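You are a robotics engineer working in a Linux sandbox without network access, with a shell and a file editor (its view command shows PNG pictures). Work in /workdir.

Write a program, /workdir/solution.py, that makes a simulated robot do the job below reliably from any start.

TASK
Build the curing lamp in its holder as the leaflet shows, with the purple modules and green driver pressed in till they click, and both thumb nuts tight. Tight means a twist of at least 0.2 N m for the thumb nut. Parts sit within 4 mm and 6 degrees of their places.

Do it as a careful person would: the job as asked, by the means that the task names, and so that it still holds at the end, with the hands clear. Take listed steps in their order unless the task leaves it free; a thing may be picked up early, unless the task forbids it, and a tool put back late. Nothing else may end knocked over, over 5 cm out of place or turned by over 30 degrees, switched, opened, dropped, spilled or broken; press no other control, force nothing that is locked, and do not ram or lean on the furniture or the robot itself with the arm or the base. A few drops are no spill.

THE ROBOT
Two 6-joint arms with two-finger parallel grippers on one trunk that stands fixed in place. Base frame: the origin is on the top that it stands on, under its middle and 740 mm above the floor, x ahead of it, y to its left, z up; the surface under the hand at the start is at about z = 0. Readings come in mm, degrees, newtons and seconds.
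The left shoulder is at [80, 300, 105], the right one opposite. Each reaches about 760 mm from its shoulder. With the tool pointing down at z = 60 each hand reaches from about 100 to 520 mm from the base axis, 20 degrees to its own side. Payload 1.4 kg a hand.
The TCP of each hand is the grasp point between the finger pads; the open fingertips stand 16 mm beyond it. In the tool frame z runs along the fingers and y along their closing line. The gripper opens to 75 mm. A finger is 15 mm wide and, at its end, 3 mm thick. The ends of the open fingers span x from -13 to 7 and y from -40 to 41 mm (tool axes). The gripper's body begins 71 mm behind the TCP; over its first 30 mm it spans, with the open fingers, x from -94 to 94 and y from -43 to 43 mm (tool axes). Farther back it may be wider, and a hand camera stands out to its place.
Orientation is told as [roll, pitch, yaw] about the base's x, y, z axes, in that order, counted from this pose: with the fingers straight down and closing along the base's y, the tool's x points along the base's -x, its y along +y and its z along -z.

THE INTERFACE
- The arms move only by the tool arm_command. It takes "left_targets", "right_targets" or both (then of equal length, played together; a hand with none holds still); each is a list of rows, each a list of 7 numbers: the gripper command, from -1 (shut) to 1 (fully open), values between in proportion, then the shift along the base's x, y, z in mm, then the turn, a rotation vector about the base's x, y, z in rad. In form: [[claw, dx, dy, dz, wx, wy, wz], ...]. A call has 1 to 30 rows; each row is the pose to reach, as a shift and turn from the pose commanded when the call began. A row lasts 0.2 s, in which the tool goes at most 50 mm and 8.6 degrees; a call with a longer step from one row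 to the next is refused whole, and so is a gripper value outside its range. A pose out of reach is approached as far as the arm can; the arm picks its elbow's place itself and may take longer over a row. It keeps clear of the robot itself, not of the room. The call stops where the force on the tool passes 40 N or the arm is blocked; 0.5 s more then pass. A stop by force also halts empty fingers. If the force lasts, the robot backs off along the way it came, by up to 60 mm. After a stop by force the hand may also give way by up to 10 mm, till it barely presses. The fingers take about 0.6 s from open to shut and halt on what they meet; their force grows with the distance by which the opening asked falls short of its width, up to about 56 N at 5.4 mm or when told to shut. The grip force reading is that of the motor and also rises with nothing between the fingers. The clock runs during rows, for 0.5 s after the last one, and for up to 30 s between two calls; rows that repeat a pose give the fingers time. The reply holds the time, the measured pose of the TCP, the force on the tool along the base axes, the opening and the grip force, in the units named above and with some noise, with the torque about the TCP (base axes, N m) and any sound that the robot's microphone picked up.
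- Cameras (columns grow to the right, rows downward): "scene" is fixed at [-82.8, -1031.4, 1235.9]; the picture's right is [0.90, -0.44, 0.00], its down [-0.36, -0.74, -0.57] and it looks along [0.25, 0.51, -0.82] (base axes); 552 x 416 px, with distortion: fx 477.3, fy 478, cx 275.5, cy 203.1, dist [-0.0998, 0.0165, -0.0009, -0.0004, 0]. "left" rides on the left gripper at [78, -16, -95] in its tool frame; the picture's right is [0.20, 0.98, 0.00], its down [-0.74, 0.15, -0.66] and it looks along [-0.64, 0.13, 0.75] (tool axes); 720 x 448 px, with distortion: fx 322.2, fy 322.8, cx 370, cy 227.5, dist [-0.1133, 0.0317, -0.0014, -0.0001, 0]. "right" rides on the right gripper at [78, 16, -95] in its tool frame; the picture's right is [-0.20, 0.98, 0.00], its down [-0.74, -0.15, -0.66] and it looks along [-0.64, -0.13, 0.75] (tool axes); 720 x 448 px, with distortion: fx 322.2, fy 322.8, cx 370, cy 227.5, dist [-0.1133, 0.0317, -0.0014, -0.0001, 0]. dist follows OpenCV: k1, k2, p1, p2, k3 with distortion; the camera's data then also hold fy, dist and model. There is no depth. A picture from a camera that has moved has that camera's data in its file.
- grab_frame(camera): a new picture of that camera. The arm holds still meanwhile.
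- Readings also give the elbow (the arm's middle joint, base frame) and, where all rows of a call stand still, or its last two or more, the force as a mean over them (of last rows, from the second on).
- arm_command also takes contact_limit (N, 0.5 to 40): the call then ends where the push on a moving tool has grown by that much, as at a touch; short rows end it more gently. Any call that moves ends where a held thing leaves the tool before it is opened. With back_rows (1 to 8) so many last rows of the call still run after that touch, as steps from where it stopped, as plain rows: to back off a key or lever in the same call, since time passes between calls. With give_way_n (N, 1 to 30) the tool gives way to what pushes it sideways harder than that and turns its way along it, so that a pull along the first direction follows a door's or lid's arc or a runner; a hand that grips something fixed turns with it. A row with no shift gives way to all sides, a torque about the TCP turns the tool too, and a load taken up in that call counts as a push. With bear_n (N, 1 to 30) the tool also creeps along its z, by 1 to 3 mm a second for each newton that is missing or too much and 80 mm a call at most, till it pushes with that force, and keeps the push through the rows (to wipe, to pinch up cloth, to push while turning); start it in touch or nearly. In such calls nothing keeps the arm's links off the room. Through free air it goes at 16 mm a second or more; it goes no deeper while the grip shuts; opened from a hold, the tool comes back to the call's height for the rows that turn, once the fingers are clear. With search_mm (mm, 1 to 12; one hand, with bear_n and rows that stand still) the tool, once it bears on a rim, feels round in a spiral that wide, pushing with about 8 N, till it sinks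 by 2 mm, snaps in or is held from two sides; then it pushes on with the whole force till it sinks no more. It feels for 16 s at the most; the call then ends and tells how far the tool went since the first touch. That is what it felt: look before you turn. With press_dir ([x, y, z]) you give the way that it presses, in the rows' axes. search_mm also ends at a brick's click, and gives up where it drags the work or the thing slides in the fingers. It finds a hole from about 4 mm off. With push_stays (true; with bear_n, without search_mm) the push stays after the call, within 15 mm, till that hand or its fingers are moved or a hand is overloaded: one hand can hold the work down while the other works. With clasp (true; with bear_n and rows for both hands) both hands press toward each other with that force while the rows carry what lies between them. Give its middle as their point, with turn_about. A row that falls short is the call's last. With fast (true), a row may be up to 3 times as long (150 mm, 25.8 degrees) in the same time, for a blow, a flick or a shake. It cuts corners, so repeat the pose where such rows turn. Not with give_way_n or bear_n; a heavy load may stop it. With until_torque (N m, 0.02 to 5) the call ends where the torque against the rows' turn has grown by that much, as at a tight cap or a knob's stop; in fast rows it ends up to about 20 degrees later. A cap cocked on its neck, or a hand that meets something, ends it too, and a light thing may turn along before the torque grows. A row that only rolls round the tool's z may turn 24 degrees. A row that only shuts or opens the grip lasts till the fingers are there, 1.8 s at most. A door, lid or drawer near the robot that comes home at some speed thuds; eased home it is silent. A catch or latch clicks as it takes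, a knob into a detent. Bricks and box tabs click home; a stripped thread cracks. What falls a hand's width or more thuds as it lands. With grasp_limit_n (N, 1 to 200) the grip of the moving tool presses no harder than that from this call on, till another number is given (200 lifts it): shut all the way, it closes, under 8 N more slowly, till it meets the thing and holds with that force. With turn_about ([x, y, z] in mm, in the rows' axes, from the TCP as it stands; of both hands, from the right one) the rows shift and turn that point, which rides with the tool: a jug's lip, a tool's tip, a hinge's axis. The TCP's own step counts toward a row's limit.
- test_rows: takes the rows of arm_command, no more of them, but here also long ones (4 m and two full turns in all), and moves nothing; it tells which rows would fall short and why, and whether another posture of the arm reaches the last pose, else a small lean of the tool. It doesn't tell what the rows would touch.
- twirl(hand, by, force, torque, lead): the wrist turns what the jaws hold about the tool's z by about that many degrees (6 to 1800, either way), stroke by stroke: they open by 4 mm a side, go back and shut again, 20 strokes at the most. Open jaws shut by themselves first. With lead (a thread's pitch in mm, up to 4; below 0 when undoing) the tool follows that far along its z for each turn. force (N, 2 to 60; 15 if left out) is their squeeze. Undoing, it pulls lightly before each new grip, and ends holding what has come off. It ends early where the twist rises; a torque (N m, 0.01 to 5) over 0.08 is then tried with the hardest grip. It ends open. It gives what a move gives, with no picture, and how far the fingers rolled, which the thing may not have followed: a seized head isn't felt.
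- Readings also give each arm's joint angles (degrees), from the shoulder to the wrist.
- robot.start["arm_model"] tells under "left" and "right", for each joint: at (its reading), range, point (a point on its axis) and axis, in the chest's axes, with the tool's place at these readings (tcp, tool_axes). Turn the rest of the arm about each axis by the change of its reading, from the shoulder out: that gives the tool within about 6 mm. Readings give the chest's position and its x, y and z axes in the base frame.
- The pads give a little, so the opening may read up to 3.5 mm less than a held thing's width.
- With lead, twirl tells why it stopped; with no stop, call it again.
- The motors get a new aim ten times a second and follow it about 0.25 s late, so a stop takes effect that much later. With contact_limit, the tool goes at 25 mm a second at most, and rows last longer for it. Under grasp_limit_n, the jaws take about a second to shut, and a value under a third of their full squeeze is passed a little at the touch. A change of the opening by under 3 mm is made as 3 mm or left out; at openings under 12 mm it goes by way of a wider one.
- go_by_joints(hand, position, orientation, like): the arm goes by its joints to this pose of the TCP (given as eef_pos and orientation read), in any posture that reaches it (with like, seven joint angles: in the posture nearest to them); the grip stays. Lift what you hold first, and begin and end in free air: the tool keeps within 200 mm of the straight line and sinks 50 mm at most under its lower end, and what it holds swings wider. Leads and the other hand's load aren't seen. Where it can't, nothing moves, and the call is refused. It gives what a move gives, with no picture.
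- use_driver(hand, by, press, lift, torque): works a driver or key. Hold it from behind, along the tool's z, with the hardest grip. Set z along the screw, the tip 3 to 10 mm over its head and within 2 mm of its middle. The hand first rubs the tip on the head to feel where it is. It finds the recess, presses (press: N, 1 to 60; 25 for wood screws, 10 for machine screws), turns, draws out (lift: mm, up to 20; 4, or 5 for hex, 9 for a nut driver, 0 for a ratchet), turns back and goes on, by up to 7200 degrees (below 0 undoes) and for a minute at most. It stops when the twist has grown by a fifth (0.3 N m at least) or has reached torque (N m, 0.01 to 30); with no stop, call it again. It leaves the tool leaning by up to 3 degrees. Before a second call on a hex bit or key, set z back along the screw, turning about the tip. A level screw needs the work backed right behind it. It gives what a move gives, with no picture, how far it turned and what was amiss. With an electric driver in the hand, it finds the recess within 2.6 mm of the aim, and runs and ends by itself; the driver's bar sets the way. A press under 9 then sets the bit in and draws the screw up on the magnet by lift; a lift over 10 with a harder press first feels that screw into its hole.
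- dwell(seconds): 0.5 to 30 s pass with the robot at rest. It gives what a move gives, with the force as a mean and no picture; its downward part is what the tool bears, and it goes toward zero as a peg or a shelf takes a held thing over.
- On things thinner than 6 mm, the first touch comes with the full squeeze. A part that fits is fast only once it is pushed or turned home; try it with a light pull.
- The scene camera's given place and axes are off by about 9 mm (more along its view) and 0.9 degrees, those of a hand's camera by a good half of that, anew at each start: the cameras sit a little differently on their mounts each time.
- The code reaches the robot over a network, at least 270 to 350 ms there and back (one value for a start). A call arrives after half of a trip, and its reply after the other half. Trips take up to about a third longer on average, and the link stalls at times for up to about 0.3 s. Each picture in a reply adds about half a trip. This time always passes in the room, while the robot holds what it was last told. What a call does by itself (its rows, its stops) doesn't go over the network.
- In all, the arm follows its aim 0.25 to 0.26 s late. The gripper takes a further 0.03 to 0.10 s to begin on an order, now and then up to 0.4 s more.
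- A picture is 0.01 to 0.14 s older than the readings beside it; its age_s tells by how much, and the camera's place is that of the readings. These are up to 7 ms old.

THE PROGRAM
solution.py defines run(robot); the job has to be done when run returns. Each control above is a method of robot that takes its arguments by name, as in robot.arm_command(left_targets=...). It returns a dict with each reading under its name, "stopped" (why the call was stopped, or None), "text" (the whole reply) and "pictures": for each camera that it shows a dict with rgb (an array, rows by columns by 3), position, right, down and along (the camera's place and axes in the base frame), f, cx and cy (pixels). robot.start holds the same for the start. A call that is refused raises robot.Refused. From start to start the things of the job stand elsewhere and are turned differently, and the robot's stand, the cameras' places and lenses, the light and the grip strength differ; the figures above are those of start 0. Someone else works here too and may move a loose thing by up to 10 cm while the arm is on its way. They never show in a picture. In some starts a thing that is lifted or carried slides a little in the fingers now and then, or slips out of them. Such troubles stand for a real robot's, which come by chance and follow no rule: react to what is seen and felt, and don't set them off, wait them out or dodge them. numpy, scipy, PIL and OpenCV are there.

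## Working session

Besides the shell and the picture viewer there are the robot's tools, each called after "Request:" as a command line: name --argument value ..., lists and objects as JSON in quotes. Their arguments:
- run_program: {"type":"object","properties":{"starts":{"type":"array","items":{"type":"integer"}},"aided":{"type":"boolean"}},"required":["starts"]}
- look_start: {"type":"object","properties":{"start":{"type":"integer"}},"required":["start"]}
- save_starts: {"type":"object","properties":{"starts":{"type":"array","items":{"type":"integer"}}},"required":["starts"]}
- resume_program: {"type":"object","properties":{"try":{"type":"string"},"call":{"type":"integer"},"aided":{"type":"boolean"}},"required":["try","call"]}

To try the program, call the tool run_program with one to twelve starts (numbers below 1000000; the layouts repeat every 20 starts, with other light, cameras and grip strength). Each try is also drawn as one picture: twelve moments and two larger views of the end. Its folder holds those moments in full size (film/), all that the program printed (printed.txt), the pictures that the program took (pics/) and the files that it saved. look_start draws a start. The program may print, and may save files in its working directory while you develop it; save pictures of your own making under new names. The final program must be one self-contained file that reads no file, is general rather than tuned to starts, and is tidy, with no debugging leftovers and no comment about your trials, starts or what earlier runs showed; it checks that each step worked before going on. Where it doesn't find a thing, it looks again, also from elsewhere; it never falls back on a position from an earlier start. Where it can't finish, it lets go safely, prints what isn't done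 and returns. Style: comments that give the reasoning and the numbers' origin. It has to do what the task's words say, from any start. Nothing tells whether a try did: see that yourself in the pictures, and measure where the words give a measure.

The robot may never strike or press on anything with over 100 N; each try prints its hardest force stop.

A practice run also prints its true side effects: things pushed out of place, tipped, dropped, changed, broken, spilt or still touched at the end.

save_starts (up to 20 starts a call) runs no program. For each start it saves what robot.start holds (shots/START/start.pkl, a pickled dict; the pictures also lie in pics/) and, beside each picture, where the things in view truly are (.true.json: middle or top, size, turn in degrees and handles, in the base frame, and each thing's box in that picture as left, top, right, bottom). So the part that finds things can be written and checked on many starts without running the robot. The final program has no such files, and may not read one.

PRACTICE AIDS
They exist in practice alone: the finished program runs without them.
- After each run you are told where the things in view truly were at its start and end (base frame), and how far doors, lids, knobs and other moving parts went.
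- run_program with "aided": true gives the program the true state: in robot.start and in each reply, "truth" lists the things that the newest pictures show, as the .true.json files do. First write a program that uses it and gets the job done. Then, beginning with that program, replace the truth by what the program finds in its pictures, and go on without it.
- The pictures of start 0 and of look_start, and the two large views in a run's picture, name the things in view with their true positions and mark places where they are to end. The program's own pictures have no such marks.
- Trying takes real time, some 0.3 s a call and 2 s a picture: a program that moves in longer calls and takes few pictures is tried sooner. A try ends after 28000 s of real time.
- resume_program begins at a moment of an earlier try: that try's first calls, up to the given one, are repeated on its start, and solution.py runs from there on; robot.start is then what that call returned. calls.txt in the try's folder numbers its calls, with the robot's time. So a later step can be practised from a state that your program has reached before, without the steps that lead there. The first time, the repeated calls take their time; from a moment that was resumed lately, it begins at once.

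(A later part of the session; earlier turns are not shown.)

```bash
cd /workdir; ls; ls runs | tail -20; wc -l src/*.py; cat runs/036_start75/say.txt | tail -40
```

```text
__pycache__
a1.py
ba1.pkl
ba_base.py
base.txt
bun.py
cal1.py
cal2.pkl
cal2.py
cal2_cams.pkl
cal3.py
cal4.py
chk.py
crop.py
det.pkl
dev.py
e.py
ed.py
edge0.py
fing.pkl
fing.py
fing2.py
kcal0.py
kin0.py
lag.pkl
lag1.py
layouts.json
mk.py
mk.sh
mkx.sh
mont.py
ov.sh
pf.py
pics
pv.py
runs
shapes_dev.py
shots
show.py
solution.py
src
src_v1
st.sh
start0
t1.py
t10.py
t11.py
t12.py
t13.py
t14.py
t15.py
t16.py
t17.py
t18.py
t19.py
t2.py
t20.py
t21.py
t22.py
t23.py
t24.py
t25.py
t3.py
t30.py
t31.npz
t31.py
t32.py
t33.py
t4.py
t5.py
t6.py
t7.py
t8.py
t9.py
t_link.py
v
vis0.py
032_start80
032_start82
032_start87
032_start89
033_start80
034_start89
035_start80
035_start82
036_start111
036_start75
036_start76
036_start77
036_start92
036_start93
036_start94
036_start95
036_start96
036_start97
036_start98
036_start99
    83 src/a_geom.py
   179 src/b_shape.py
   154 src/c_parts.py
   146 src/d_picture.py
    25 src/e1.py
    47 src/e2.py
    86 src/e_arm.py
   242 src/e_arm2.py
    32 src/explib.py
   178 src/f_view.py
   133 src/g_plan.py
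   143 src/h_find.py
   553 src/i_job.py
    31 src/kin0.py
    38 src/x1.py
     6 src/x10.py
    14 src/x2.py
    96 src/x3.py
    17 src/x4.py
    17 src/x5.py
    15 src/x6.py
    32 src/x7.py
    36 src/x8.py
    13 src/x9.py
    54 src/xlib.py
  2370 total
turned True 250 0.13 [-0.5  1.5  0.3] 24.8
!! 343 stopped in row 3 (right hand): the torque grew by the amount asked; the commanded pose is now the measured one
turned False 35 -0.04 [0.1 1.6 0.7] 24.8
tight 0.12 0.2 [-1.  -0.9  0.5] -109.9
tight 0.26 0.33 [-3.9 -1.4 -0.5] -105.3
tight 0.36 0.44 [-1.9 -1.5  0.9] -100.1
== thumb nut right lean 6 cost 8.7 [ 254.8 -702.3    6.5] known 3 call 353 t 851.2 cpu 189
refit 20 0.88 53 0.83 [-1.6 -0.2  1.8  0.  -0.   0. ] 8.3
refit 6 0.82 49 0.71 [ 0.3 -0.3 -0.9 -0.   0.  -0. ] 7.4
refit 3 0.8 48 0.76 [ 0.1  0.2 -0.3 -0.   0.  -0. ] 7.1
at grasp [-0.8 -0.7  1.3  0.3  0.  -0.1]
grip 24.8 57.6
in hand 0.89 34 [-0.4  0.   0.4  0.  -1.1  0. ] tip 7.2
lamp 0.61 115 [ 1.4 -0.4  1.  -0.  -0.1  0.3]
aligned [-1.2 -1.5 20.3]
in hand 0.87 34 [-0.3  0.   0.4  0.  -1.2  0. ] tip 7.1
lamp 0.62 112 [ 0.3  0.4 -0.1 -0.  -0.  -0.1]
aligned [-0.8 -0.6  5. ]
sink -2 [-0.4  0.3 -0.4] [4.2 2.  8. ]
caught 0.38 [-0.3  0.1 -0.1]
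started 175 [-0.9  0.9 -0.9] [-0.1 -0.1  0.1]
pull 0.34 [ 0.5 -0.1 -4.2]
stroke right 0 245 call 378 t 901.6 cpu 190
lamp 0.6 195 [ 0.2  0.3 -0.2  0.1 -0.1  0.1]
turned True 245 0.07 [2.2 0.8 0.2] 24.8
turned True 245 0.12 [2.1 1.2 0.1] 24.8
turned True 245 0.06 [ 1.4 -0.3  0.7] 24.8
turned True 245 0.11 [ 2.7  1.5 -0.2] 24.8
turned True 245 0.05 [3.9 1.3 1.6] 24.8
turned True 245 0.08 [3.7 0.3 1.4] 24.8
turned True 245 0.08 [3.9 1.4 0.9] 24.8
!! 412 stopped in row 4 (right hand): the torque grew by the amount asked; the commanded pose is now the measured one
turned False 55 -0.03 [ 1.3 -0.7 -0.1] 25.2
tight 0.14 0.22 [ 0.7 -0.7  0.2] -108.2
tight 0.18 0.26 [-1.2 -1.8  0.8] -103.2
tight 0.32 0.4 [-1.5 -1.5  0.8] -98.5
tight 0.32 0.29 [-0.5 -0.9  0. ] -92.8
tight 0.32 0.24 [-1.7 -1.6  0.5] -87.4
tight 0.34 0.41 [ 0.4 -2.1 -0.1] -83.3
tight 0.39 0.47 [-2.  -0.7  0.3] -79.0
```

```bash
cd /workdir; for s in 93 95 98; do echo == $s; grep -B25 -A10 ^AGAIN runs/036_start$s/printed.txt | cut -c1-220; done
```

```text
== 93
== 95
== 98
```

```bash
cd /workdir; ls runs/036_start93; cat ov.sh; for s in 93 95 98; do echo == $s; grep -B22 -A10 AGAIN runs/036_start$s/say.txt | cut -c1-200; done
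```

```text
calls.txt
film
film.png
log.pkl
pics
printed.txt
s105.pkl
s135.pkl
s159.pkl
s182.pkl
s208.pkl
s24.pkl
s265.pkl
s296.pkl
s326.pkl
s398.pkl
s49.pkl
s76.pkl
say.txt
solution.py
#!/bin/sh
for d in runs/$1_*; do e=$(grep -E "^(NOT|AGAIN|PUT|LOST|SNAG|BAD|REPLAN|NO WAY|SURVEY|REFUSED|SEARCH|RIGHT)" $d/say.txt | cut -d' ' -f1-2 | sort | uniq -c | tr -s ' ' | tr '\n' ';'); echo "${d#runs/} snaps $(grep -c '^press [0-9]* True' $d/say.txt) tight $(grep '^tight' $d/say.txt | awk '{if($2>0.35)printf "%s ",$2}')|$e"; done; grep -H -E "^(LOST|PUT|BAD|SNAG|NOT SEATED)" runs/$1_*/say.txt | cut -c6-200
== 93
refit 6 0.87 203 0.74 [ 0.4  1.7  0.5  0.5 -0.1  0.1] 7.9
refit 3 0.8 195 0.67 [-0.6 -2.2 -0.3  0.7 -0.2 -0.1] 7.7
at grasp [-0.8  1.   0.6 -0.  -0.1 -0.2]
grip 49.7 49.8
in hand 0.91 202 [ 0.3  0.   0.8  0.2 -0.8  0. ] tip 16.9
lamp 0.84 69 [ 0.8 -0.2  0.9  0.1 -0.  -0. ]
aligned [ 89.7 -57.6  81.9]
in hand 0.87 198 [-0.5 -0.   0.8  0.1 -0.5  0.1] tip 16.8
lamp 0.97 31 [-0.  0.  0. -0.  0. -0.]
aligned [ 0.   0.4 69.5]
sink 59.7 [-0.9 -0.2 57.8] [ 1.2 -1.  -2. ]
sink 46.6 [-0.7 -0.2 44.9] [ 1.5  0.5 -1.4]
sink 33.7 [-1.  -0.4 31.6] [ 2.   0.5 -0.8]
sink 20.4 [-0.9 -0.5 17.6] [ 1.3  0.5 -0.4]
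sink 6.4 [-0.5 -0.3  7.1] [-0.2 -1.2  2.9]
sink -1 [-0.5 -0.3  6.7] [ 0.1 -0.3  9.6]
SEARCH 9 [-0.1  0.7  7.1]
sink -1 [0.  1.  6.6] [ 0.4 -0.9  8.6]
SEARCH 12 [-1.1  1.5  6.9]
sink -1 [-0.7  1.7  6.2] [ 0.8 -1.3  8.7]
SEARCH 15 [-0.2  2.2  6.6]
sink -1 [-0.3  2.2  6. ] [ 0.  -0.4  9.2]
AGAIN call 248 t 643.4 cpu 185
in hand 0.92 212 [ 1.6 -0.   6.8  0.1 -0.1 -0. ] tip 23.1
lamp 0.9 77 [-0.2  0.9  0.7  0.1 -0.   0. ]
aligned [ 90.3 -59.9  79.1]
in hand 0.91 208 [ 1.2 -0.   6.9  0.1 -0.  -0. ] tip 23.1
lamp 0.97 32 [-0.2 -0.  -0.   0.  -0.   0. ]
aligned [ 0.5  0.3 70.2]
sink 60.2 [-1.  0. 58.] [ 1.  -0.8 -1.3]
sink 46.8 [-1.5 -0.5 44.1] [ 1.1  0.2 -0.5]
sink 32.9 [-1.4 -0.6 31.1] [ 0.5  0.3 -1.8]
sink 19.9 [-1.4 -0.7 18.2] [ 0.6 -0.2 -0.6]
== 95
refit 20 0.84 287 0.62 [ 0.3 -1.4 -0.5  0.3  0.1 -0. ] 5.5
refit 6 0.88 235 0.77 [-0.1 -0.1  0.2  0.1  0.  -0. ] 5.7
refit 3 0.84 186 0.56 [-0.3  0.6  0.1  0.3  0.2  0.1] 5.8
at grasp [ 0.9 -0.   0.7  0.   0.3  0.4]
grip 49.7 57.9
in hand 0.87 163 [ 0.3  0.4 -0.6  0.3 -0.2  0.2] tip 13.2
lamp 0.9 72 [ 0.5 -1.   0.1 -0.   0.  -0.1]
aligned [ 88.1 -57.5  88.4]
in hand 0.9 171 [-0.1  0.  -0.  -0.1 -0.4  0.1] tip 13.8
lamp 0.95 38 [-0.  -0.2 -0.   0.   0.  -0. ]
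aligned [-0.9  0.2 69.4]
sink 58.3 [-0.1  0.5 56.4] [ 0.9 -1.4 -0.9]
sink 45.2 [-0.4  0.6 42.7] [-0.9 -0.5 -1.8]
sink 31.5 [ 0.1  0.6 29.6] [-0.2  0.  -1.1]
sink 18.4 [-0.2  0.5 14.5] [-0.1 -0.9 -1.7]
sink 3.3 [-0.  -0.3  5.8] [3.5 0.2 5.9]
SEARCH 9 [-0.6 -0.1  6. ]
sink -1 [-0.3  0.1  5.6] [ 1.9 -1.5  8.1]
SEARCH 12 [ 0.2 -0.4  6. ]
sink -1 [ 0.4 -0.4  5.7] [4.  0.9 7.6]
SEARCH 15 [0.5 0.7 5.9]
sink -1 [0.7 0.6 5.6] [-1.8 -0.3  6.6]
AGAIN call 242 t 635.3 cpu 187
in hand 0.84 167 [-0.4  0.   4.7  0.1 -0.5  0.2] tip 18.5
lamp 0.9 84 [-0.5  0.1  0.  -0.  -0.  -0.2]
aligned [ 90.1 -59.4  82. ]
in hand 0.83 162 [ 0.2  0.   3.6 -0.  -0.1  0.1] tip 17.4
lamp 0.76 31 [ 0.2 -0.1 -0.   0.   0.  -0. ]
aligned [-0.2 -0.7 71.5]
sink 58.5 [-0.3  0.9 59.3] [ 0.7 -0.1  1. ]
sink 48.1 [-0.2  0.7 43.6] [ 1.3  0.3 -1.6]
sink 32.4 [-0.2  0.7 29.8] [ 0.   0.  -0.3]
sink 18.6 [-0.6  0.5 15.3] [-0.3 -0.3 -1.7]
== 98
tight 0.23 0.29 [-2.7 -4.  -0.1] -95.8
tight 0.23 0.18 [-2.1 -2.  -0.1] -90.1
tight 0.23 0.22 [-2.3 -3.   0.7] -85.2
tight 0.25 0.34 [-1.2 -2.7  0.4] -81.0
tight 0.36 0.45 [-0.7 -0.2  0.1] -76.5
== thumb nut right lean 24 cost 21.2 [ 246.8 -288.4    4.2] known 3 call 389 t 936.3 cpu 206
refit 20 0.85 51 0.76 [ 0.9 -0.6  1.4 -0.  -0.1  0. ] 5.6
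refit 6 0.83 50 0.67 [-1.5  0.8  0.4  0.   0.  -0. ] 6.0
refit 3 0.81 48 0.6 [-0.5 -0.1  0.1  0.1  0.  -0. ] 6.1
at grasp [ 0.2 -0.5 -0.6 -0.2  0.2 -0. ]
grip 25.0 54.7
in hand 0.78 29 [-0.4  0.  -0.1 -0.   0.1  0. ] tip 9.2
lamp 0.69 143 [ 2.4  4.6  3.2 -0.1 -0.1  0.5]
aligned [ 1.5 -4.9 20.6]
in hand 0.78 29 [-0.7  0.  -0.2 -0.   0.3  0. ] tip 9.1
lamp 0.68 132 [-0.9 -0.4 -0.8 -0.  -0.1  0.2]
aligned [ 2.4 -0.6  5. ]
UNSETTLED [ 0.1 -0.5  1.7] 0.5
sink -2 [ 0.1 -1.1 -0.1] [3.4 4.3 3.1]
caught 1.27 [ 0.  -0.2 -0.3]
started 25 [ 0.8 -2.2 -5.6] [0.1 0.  0.1]
pull 13.77 [ 0.3  1.  -1.6]
AGAIN call 418 t 998.7 cpu 208
in hand 0.76 29 [-0.7  0.  -0.4  0.  -0.  -0. ] tip 8.9
lamp 0.68 138 [ 0.2 -1.   0.4  0.  -0.1  0.1]
aligned [-1.1  2.  14.1]
in hand 0.81 29 [-0.9  0.  -0.4  0.   0.1 -0. ] tip 8.8
lamp 0.7 140 [-1.3  1.3 -0.3 -0.  -0.   0.2]
aligned [ 2.1 -0.9  5.1]
UNSETTLED [-1.1 -2.5 -5.4] 0.5
sink -2 [-1.1 -3.3 -1.1] [1.9 0.3 3.9]
caught 1.27 [ 0.3 -3.9 -1.3]
started 25 [ 0.6 -2.8 -0.7] [-0.1  0.1  0.1]
```

View /workdir/runs/036_start75/film.png

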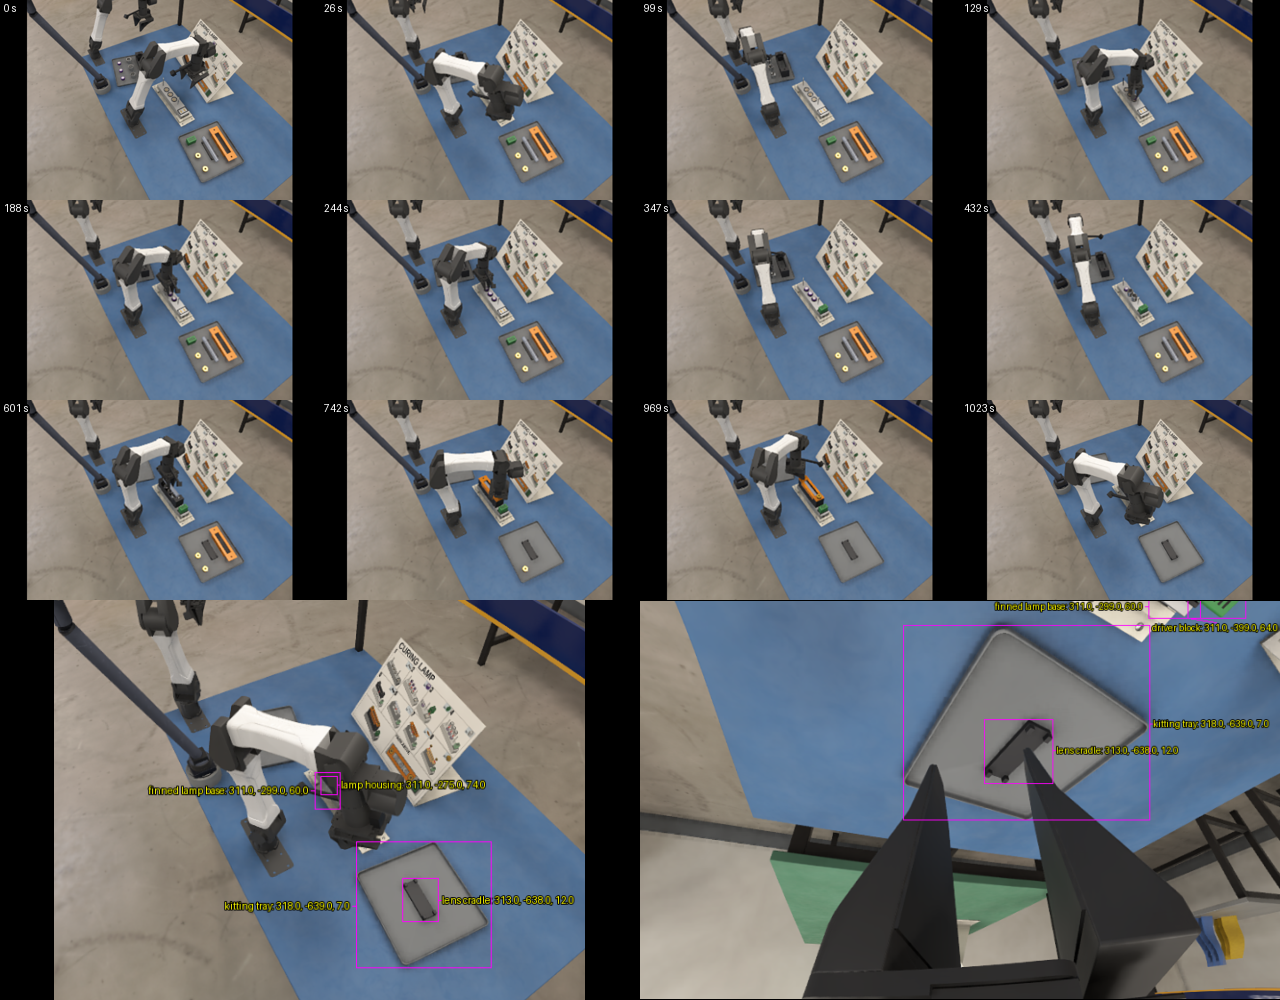

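```bash
cd /workdir; cat src/a_geom.py src/b_shape.py src/c_parts.py
```

```text
from functools import cached_property, lru_cache
from itertools import permutations

import cv2
import numpy as np
from scipy.spatial import ConvexHull
from scipy.spatial.transform import Rotation

# ---------------------------------------------------------------------------
# Rigid frames (4 x 4 matrices, millimetres)
# ---------------------------------------------------------------------------

X, Y, Z = np.eye(3)
DEG = np.pi / 180


def turn(vector):
    """Rotation matrix of a rotation vector in rad."""
    return cv2.Rodrigues(np.asarray(vector, float))[0]


def turn_vector(rotation):
    return Rotation.from_matrix(rotation).as_rotvec()


def frame(place=(0, 0, 0), rotation=np.eye(3)):
    pose = np.eye(4)
    pose[:3, :3], pose[:3, 3] = rotation, place
    return pose


def upright(place, yaw=0.0):
    return frame(place, turn(Z * yaw * DEG))


def inverse(pose):
    return frame(-pose[:3, :3].T @ pose[:3, 3], pose[:3, :3].T)


def apply(pose, points):
    return np.asarray(points, float) @ pose[:3, :3].T + pose[:3, 3]


def nudge(step):
    """Frame of a small step: three shifts in mm and three turns in degrees."""
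    return frame(step[:3], turn(np.asarray(step[3:], float) * DEG))


def step_of(pose):
    return np.r_[pose[:3, 3], turn_vector(pose[:3, :3]) / DEG]


def carry(pose):
    """Matrix that takes a small step in the pose's own axes to the same step in its parent's."""
    rotation = pose[:3, :3]
    lever = np.cross(pose[:3, 3], rotation.T).T * DEG
    return np.block([[rotation, lever], [np.zeros((3, 3)), rotation]])


def shifted(pose, shift):
    return frame(pose[:3, 3] + shift, pose[:3, :3])


def yaw_of(pose):
    return np.arctan2(pose[1, 0] - pose[0, 1], pose[0, 0] + pose[1, 1]) / DEG


def bearing(vector):
    return np.arctan2(vector[1], vector[0]) / DEG


def wrap(angle, period=360):
    return (angle + period / 2) % period - period / 2


def unit(vector):
    return vector / (np.linalg.norm(vector, axis=-1, keepdims=True) + 1e-12)


def dot(a, b):
    return np.sum(a * b, axis=-1)


# ---------------------------------------------------------------------------
# Shapes: what a thing fills, and the edges by which a camera knows it
# ---------------------------------------------------------------------------

# Colour weights (red, green, blue). An edge names the weights whose sum rises
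# as one steps over it, out of the thing or the mark.
DARK = np.array([1, 1, 1]) / 3
BRIGHT = -DARK
GOLD = np.array([-0.5, -0.3, 0.8])
ORANGE = np.array([-0.8, 0.0, 0.8])
PURPLE = np.array([-0.5, 1.0, -0.5])
GREEN = np.array([0.6, -1.0, 0.4])
ON_BLUE = np.array([-0.8, 0.0, 0.8])
PALE = np.array([0.0, -0.2, -0.8])
ANY = np.zeros(3)  # a step of either sign and any colour


class Shape:
    """Convex solids and sample points on edges, in the thing's own frame.

    A sample has a place, a tangent, an outward direction, the normals of the
    two faces that meet there, and colour weights. It shows as an outline where
    just one of the faces is turned to the eye. A mark on a face gives that
    face's normal and a zero vector, so the same rule serves for both.
    """

    def __init__(self, spacing=4.0, one_colour=True):
        self.spacing, self.one_colour = spacing, one_colour
        self.samples = np.zeros((0, 6, 3))
        self.solids = []
        self.corners = []
        self.rollers = []

    def add(self, *fields):
        self.samples = np.concatenate([self.samples, np.stack(np.broadcast_arrays(*fields), 1)])

    def line(self, start, end, face, other, colour, out=None):
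        start, end = np.array(start, float), np.array(end, float)
        length = np.linalg.norm(end - start)
        count = max(2, int(length / self.spacing))
        margin = min(0.3, 1.5 / length)  # corners are blurred in a picture
        along = np.linspace(margin, 1 - margin, count)[:, None]
        out = face + other if out is None else out
        self.add(start + along * (end - start), (end - start) / length, out, face, other, colour)

    def circle(self, middle, radius, colour, face=Z, hollow=False, mark=False):
        """The edge between a flat face and a round wall, or a round mark."""
        count = max(12, int(2 * np.pi * radius / self.spacing))
        angle = np.arange(count)[:, None] * 2 * np.pi / count
        first = Z if abs(face[2]) < 0.5 else Y
        radial = np.cos(angle) * np.cross(first, face) + np.sin(angle) * first
        wall = -radial if hollow else radial
        self.add(middle + radius * radial, np.cross(face, radial), wall if mark else wall + face,
                 face, 0 * wall if mark else wall, colour)

    def rectangle(self, middle, half, colour, face=Z, hollow=False, mark=False):
        """The same for a level rectangle."""
        for out, across in ((X, Y), (-X, Y), (Y, X), (-Y, X)):
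            centre = middle + out * (np.abs(out[:2]) @ half)
            reach = across * (across[:2] @ half)
            wall = -out if hollow else out
            self.line(centre - reach, centre + reach, face, 0 * wall if mark else wall, colour,
                      wall if mark else None)

    def fill(self, corners, colour=None):
        """Adds the convex hull of the corners as a solid, and with a colour its edges too."""
        corners = np.array(corners, float)
        hull = ConvexHull(corners)
        planes = hull.equations
        self.solids.append(planes[np.unique(planes.round(4) + 0.0, axis=0, return_index=True)[1]])
        self.corners.append(corners)
        if colour is None:
            return
        for face, neighbours in enumerate(hull.neighbors):
            for opposite, other in enumerate(neighbours):
                if other > face and planes[face, :3] @ planes[other, :3] < 0.9999:
                    start, end = corners[np.sort(np.delete(hull.simplices[face], opposite))]
                    self.line(start, end, planes[face, :3], planes[other, :3], colour)

    def box(self, low, high, colour=None):
        self.fill([np.where(pick, high, low) for pick in np.ndindex(2, 2, 2)], colour)

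    def roller(self, start, end, radius, colour=None, ends=True, solid=True):
        """A cylinder. Where its sides show depends on the eye, so they are kept apart."""
        start, end = np.array(start, float), np.array(end, float)
        axis = unit(end - start)
        if solid:
            angle = np.arange(12)[:, None] * np.pi / 6
            first = Z if abs(axis[2]) < 0.5 else Y
            ring = radius * (np.cos(angle) * np.cross(first, axis) + np.sin(angle) * first)
            self.fill(np.r_[start + ring, end + ring])
        if colour is not None:
            self.rollers.append((start, end, radius, colour))
            if ends:
                self.circle(start, radius, colour, -axis)
                self.circle(end, radius, colour, axis)

    def seen_from(self, eye):
        """Samples that show from this eye: places, tangents, outward directions, colours."""
        sides = Shape(self.spacing)
        for start, end, radius, colour in self.rollers:
            axis = unit(end - start)
            across = eye - start - axis * dot(eye - start, axis)
            share = min(radius / np.linalg.norm(across), 1.0)
            toward = unit(across)
            for sign in (-1, 1):
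                out = share * toward + sign * np.sqrt(1 - share ** 2) * np.cross(axis, toward)
                sides.line(start + radius * out, end + radius * out, toward, -toward, colour, out)
        place, tangent, out, face, other, colour = np.concatenate([self.samples, sides.samples]).transpose(1, 0, 2)
        keep = (dot(face, eye - place) > 0) != (dot(other, eye - place) > 0)
        place, tangent, out, face, other, colour = (a[keep] for a in (place, tangent, out, face, other, colour))
        # A mark only needs a free view. On a thing of one colour an outline also
        # needs something else behind it, or it has no contrast.
        mark = ~other.any(axis=1) | (not self.one_colour)
        beside = unit(np.cross(tangent, eye - place))
        beside *= np.sign(dot(beside, out))[:, None]
        probe = np.where(mark[:, None], place + 0.5 * unit(eye - place), place + beside)
        keep = ~self.blocks(eye, probe, np.where(mark, 1.0, 9.0))
        return place[keep], tangent[keep], beside[keep], colour[keep]

    def blocks(self, eye, points, reach=1.0, margin=0.0):
        """Whether the line of sight to each point (reach: how far along it) meets a solid."""
        hidden = np.zeros(len(points), bool)
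        for planes in self.solids:
            room = margin - planes[:, :3] @ eye - planes[:, 3]
            rate = (points - eye) @ planes[:, :3].T
            cross = room / np.where(np.abs(rate) < 1e-9, 1e-9, rate)
            enter = np.where(rate <= -1e-9, cross, 0).max(axis=1, initial=0)
            leave = np.where(rate > -1e-9, cross, np.inf).min(axis=1)
            hidden |= enter < np.minimum(leave, reach)
        return hidden

    def blank(self):
        """The same solids, with no edges to go by."""
        shape = Shape()
        shape.solids, shape.corners = self.solids, self.corners
        return shape

    @cached_property
    def points(self):
        """Corners and points on edges, for checks of clearance."""
        return np.concatenate(self.corners + [self.samples[:, 0]])

    def distance(self, points):
        """Distance of points from the solids; below zero inside, and never too large."""
        return np.min([(points @ planes[:, :3].T + planes[:, 3]).max(axis=-1) for planes in self.solids], axis=0)


class Assembly:
    """Several shapes that act as one. members lists (shape, pose)."""

    def __init__(self, *members):
        self.members = list(members)

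    def seen_from(self, eye):
        found = []
        for member in self.members:
            shape, pose = member
            place, tangent, out, colour = shape.seen_from(apply(inverse(pose), eye))
            place = apply(pose, place)
            keep = ~Assembly(*(other for other in self.members if other is not member)).blocks(eye, place, margin=0.3)
            found.append([a[keep] for a in (place, tangent @ pose[:3, :3].T, out @ pose[:3, :3].T, colour)])
        return [np.concatenate(field) for field in zip(*found)]

    def blocks(self, eye, points, margin=0.0):
        hidden = np.zeros(len(points), bool)
        for shape, pose in self.members:
            back = inverse(pose)
            hidden |= shape.blocks(apply(back, eye), apply(back, points), margin=margin)
        return hidden

    @property
    def points(self):
        return np.concatenate([apply(pose, shape.points) for shape, pose in self.members])

    def distance(self, points):
        return np.min([shape.distance(apply(inverse(pose), points)) for shape, pose in self.members], axis=0)


# ---------------------------------------------------------------------------
# The lamp, its parts and the hand. Sizes are measured from the hand cameras'
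# pictures. A part's origin is the middle of its foot, with y along its length.
# ---------------------------------------------------------------------------

DECK = 45.7                     # top of the finned base above the table
TRAY_FLOOR = 4.0
MIDDLE = 25.0                   # middle socket, from the middle of the base
SOCKETS = (MIDDLE - 40, MIDDLE, MIDDLE + 40)
STUDS = (MIDDLE - 78, MIDDLE + 78)
STUD_TOP = 113.0
DRIVER_SOCKET = -100.0


def at(x, y, z):
    return np.array([x, y, z], float)


def lamp_shape(holder):
    shape = Shape(3, one_colour=False)
    shape.box((-27.3, -124, 5), (27.3, 124, DECK - 0.1))
    shape.box((-44.5, -159.5, 0.3), (44.5, 159.5, 5))
    for y in SOCKETS:
        middle = at(0, y, DECK)
        for radius, hollow in ((7.83, False), (4.76, True)):
            shape.circle(middle + 0.2 * Z, radius, GOLD, hollow=hollow, mark=True)
        for radius, hollow in ((15.96, False), (12.75, True)):
            shape.circle(middle, radius, DARK, -Z, hollow)
            shape.circle(middle + 3.5 * Z, radius, DARK, Z, hollow)
    middle = at(0, DRIVER_SOCKET, DECK)
    for half, hollow in (((25.67, 16.5), False), ((22.85, 14.03), True)):
        shape.rectangle(middle, np.array(half), DARK, -Z, hollow)
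        shape.rectangle(middle + 4.6 * Z, np.array(half), DARK, Z, hollow)
    for x in (-10.5, 10.5):
        shape.rectangle(middle + at(x, 0, 0.2), np.array([2.42, 6.9]), GOLD, mark=True)
    for y in STUDS:
        shape.roller((0, y, DECK), (0, y, STUD_TOP), 2.95, ANY, ends=False)
        shape.circle(at(0, y, STUD_TOP), 2.6, ANY)
    if holder:
        shape.spacing = 6
        shape.rectangle(5.4 * Z, np.array([45.0, 159.85]), ON_BLUE)
        shape.rectangle(0 * Z, np.array([45.0, 159.85]), ON_BLUE, -Z)
    return shape


def holder_shape():
    """Roughly what the empty lamp hides."""
    shape = Shape()
    shape.box((-45, -160, 0), (45, 160, 6))
    shape.box((-38, -138, 0), (38, 138, 22))
    shape.box((-30, -126, 0), (30, 126, DECK + 4))
    return shape


def module_shape():
    shape = Shape(2)
    shape.roller(0.8 * Z, 13.1 * Z, 11.81, PURPLE)  # the outline lies on the chamfers
    shape.circle(13.9 * Z, 8.53, BRIGHT, mark=True)
    return shape


def reflector_shape():
    shape = Shape(2)
    shape.roller(0 * Z, 27.8 * Z, 16.5, ANY, ends=False)
    shape.circle(-0.4 * Z, 16.5, ANY, -Z)
    for radius in (16.5, 14.9):
        shape.circle(27.85 * Z, radius, ANY, mark=True)
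    return shape


def nut_shape():
    shape = Shape(2)
    shape.roller(0 * Z, 6.2 * Z, 7.0)
    shape.roller(6.2 * Z, 15.45 * Z, 13.0, ANY)  # it mirrors what is round it
    shape.circle(15.5 * Z, 3.4, DARK, mark=True)
    return shape


def driver_shape():
    shape = Shape(2.5)
    shape.box((-21.6, -12.6, 0.7), (21.6, 12.6, 35.65), GREEN)  # the outline lies on the rounded edges
    for slot in range(-3, 4):
        shape.rectangle(at(5 * slot, 0, 36.2), np.array([1.0, 9.0]), DARK, mark=True)
    return shape


def housing_shape():
    shape = Shape(3)
    for side in (-1, 1):
        shape.box((-24.95, side * 68.2, 0), (24.95, side * 91.9, 56), DARK)
        shape.box((-24.95, side * 61.15, 0), (24.95, side * 68.2, 37.25), DARK)
        shape.box((side * 20, -61.15, 0), (side * 24.95, 61.15, 35.3), DARK)
        for cheek in (-1, 1):
            shape.box((cheek * 10.8, side * 61.15, 37.25), (cheek * 24.95, side * 68.2, 56), DARK)
        shape.circle(at(0, side * 78, 56), 3.96, DARK, mark=True)
    return shape


def hood_shape():
    shape = Shape(3)
    for side in (-1, 1):
        shape.box((-24.9, side * 58, 19.45), (24.9, side * 91.9, 23.85), ORANGE)
        shape.box((side * 12, -58, 19.45), (side * 24.9, 58, 23.85), ORANGE)
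        shape.box((side * 20.8, -59.2, 0), (side * 25, 59.2, 19.45), ORANGE)
        shape.circle(at(0, side * 78, 23.85), 3.86, DARK, mark=True)
    return shape


def lens_shape():
    shape = Shape(2)
    shape.roller((0, -66.7, 10), (0, 66.7, 10), 9.86, PALE)
    return shape


def snag_shape():
    """Stands for whatever a fingertip has landed on."""
    shape = Shape()
    shape.box((-5, -5, -6), (5, 5, 0))
    return shape


def finger_shape(opening):
    """Both fingers in the tool's frame: wedges whose side toward the camera is upright."""
    shape = Shape(1.5)
    # Cross sections: z, the two ends in x, and the two faces in y beyond half the opening.
    sections = ((15.95, (6.2, -5.7), (-0.1, 2.8)), (-10.7, (6.2, -29.1), (0.7, 7.55)),
                (-48.0, (6.2, -62.3), (3.25, 23.1)))
    for side in (-1, 1):
        corners = [[(x, side * (opening / 2 + y), z) for x in xs for y in ys] for z, xs, ys in sections]
        shape.fill(corners[0] + corners[1], DARK)
        shape.fill(corners[1] + corners[2], DARK)
    x, _, z = shape.samples[:, 0].T
    shape.samples = shape.samples[(z > -47) & (x > -42) & (np.abs(z + 10.7) > 0.01)]  # the rest is hidden
    return shape


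@lru_cache(maxsize=None)
def hand_shape(opening):
    """The fingers with their slides, the gripper's body and the wrist."""
    shape = finger_shape(opening)
    for side in (-1, 1):
        shape.box((-72, side * opening / 2, -47), (8, side * (opening / 2 + 27), -62))
    shape.box((-94, -66, -60), (10, 66, -110))
    shape.box((-94, -50, -110), (10, 50, -270))
    return shape


def camera_shape():
    shape = Shape()
    shape.fill([(x, y, z) for x, z in ((10, -110), (62, -105), (95, -79), (110, -98), (77, -135), (10, -150))
                for y in (-42, 42)])
    return shape
```

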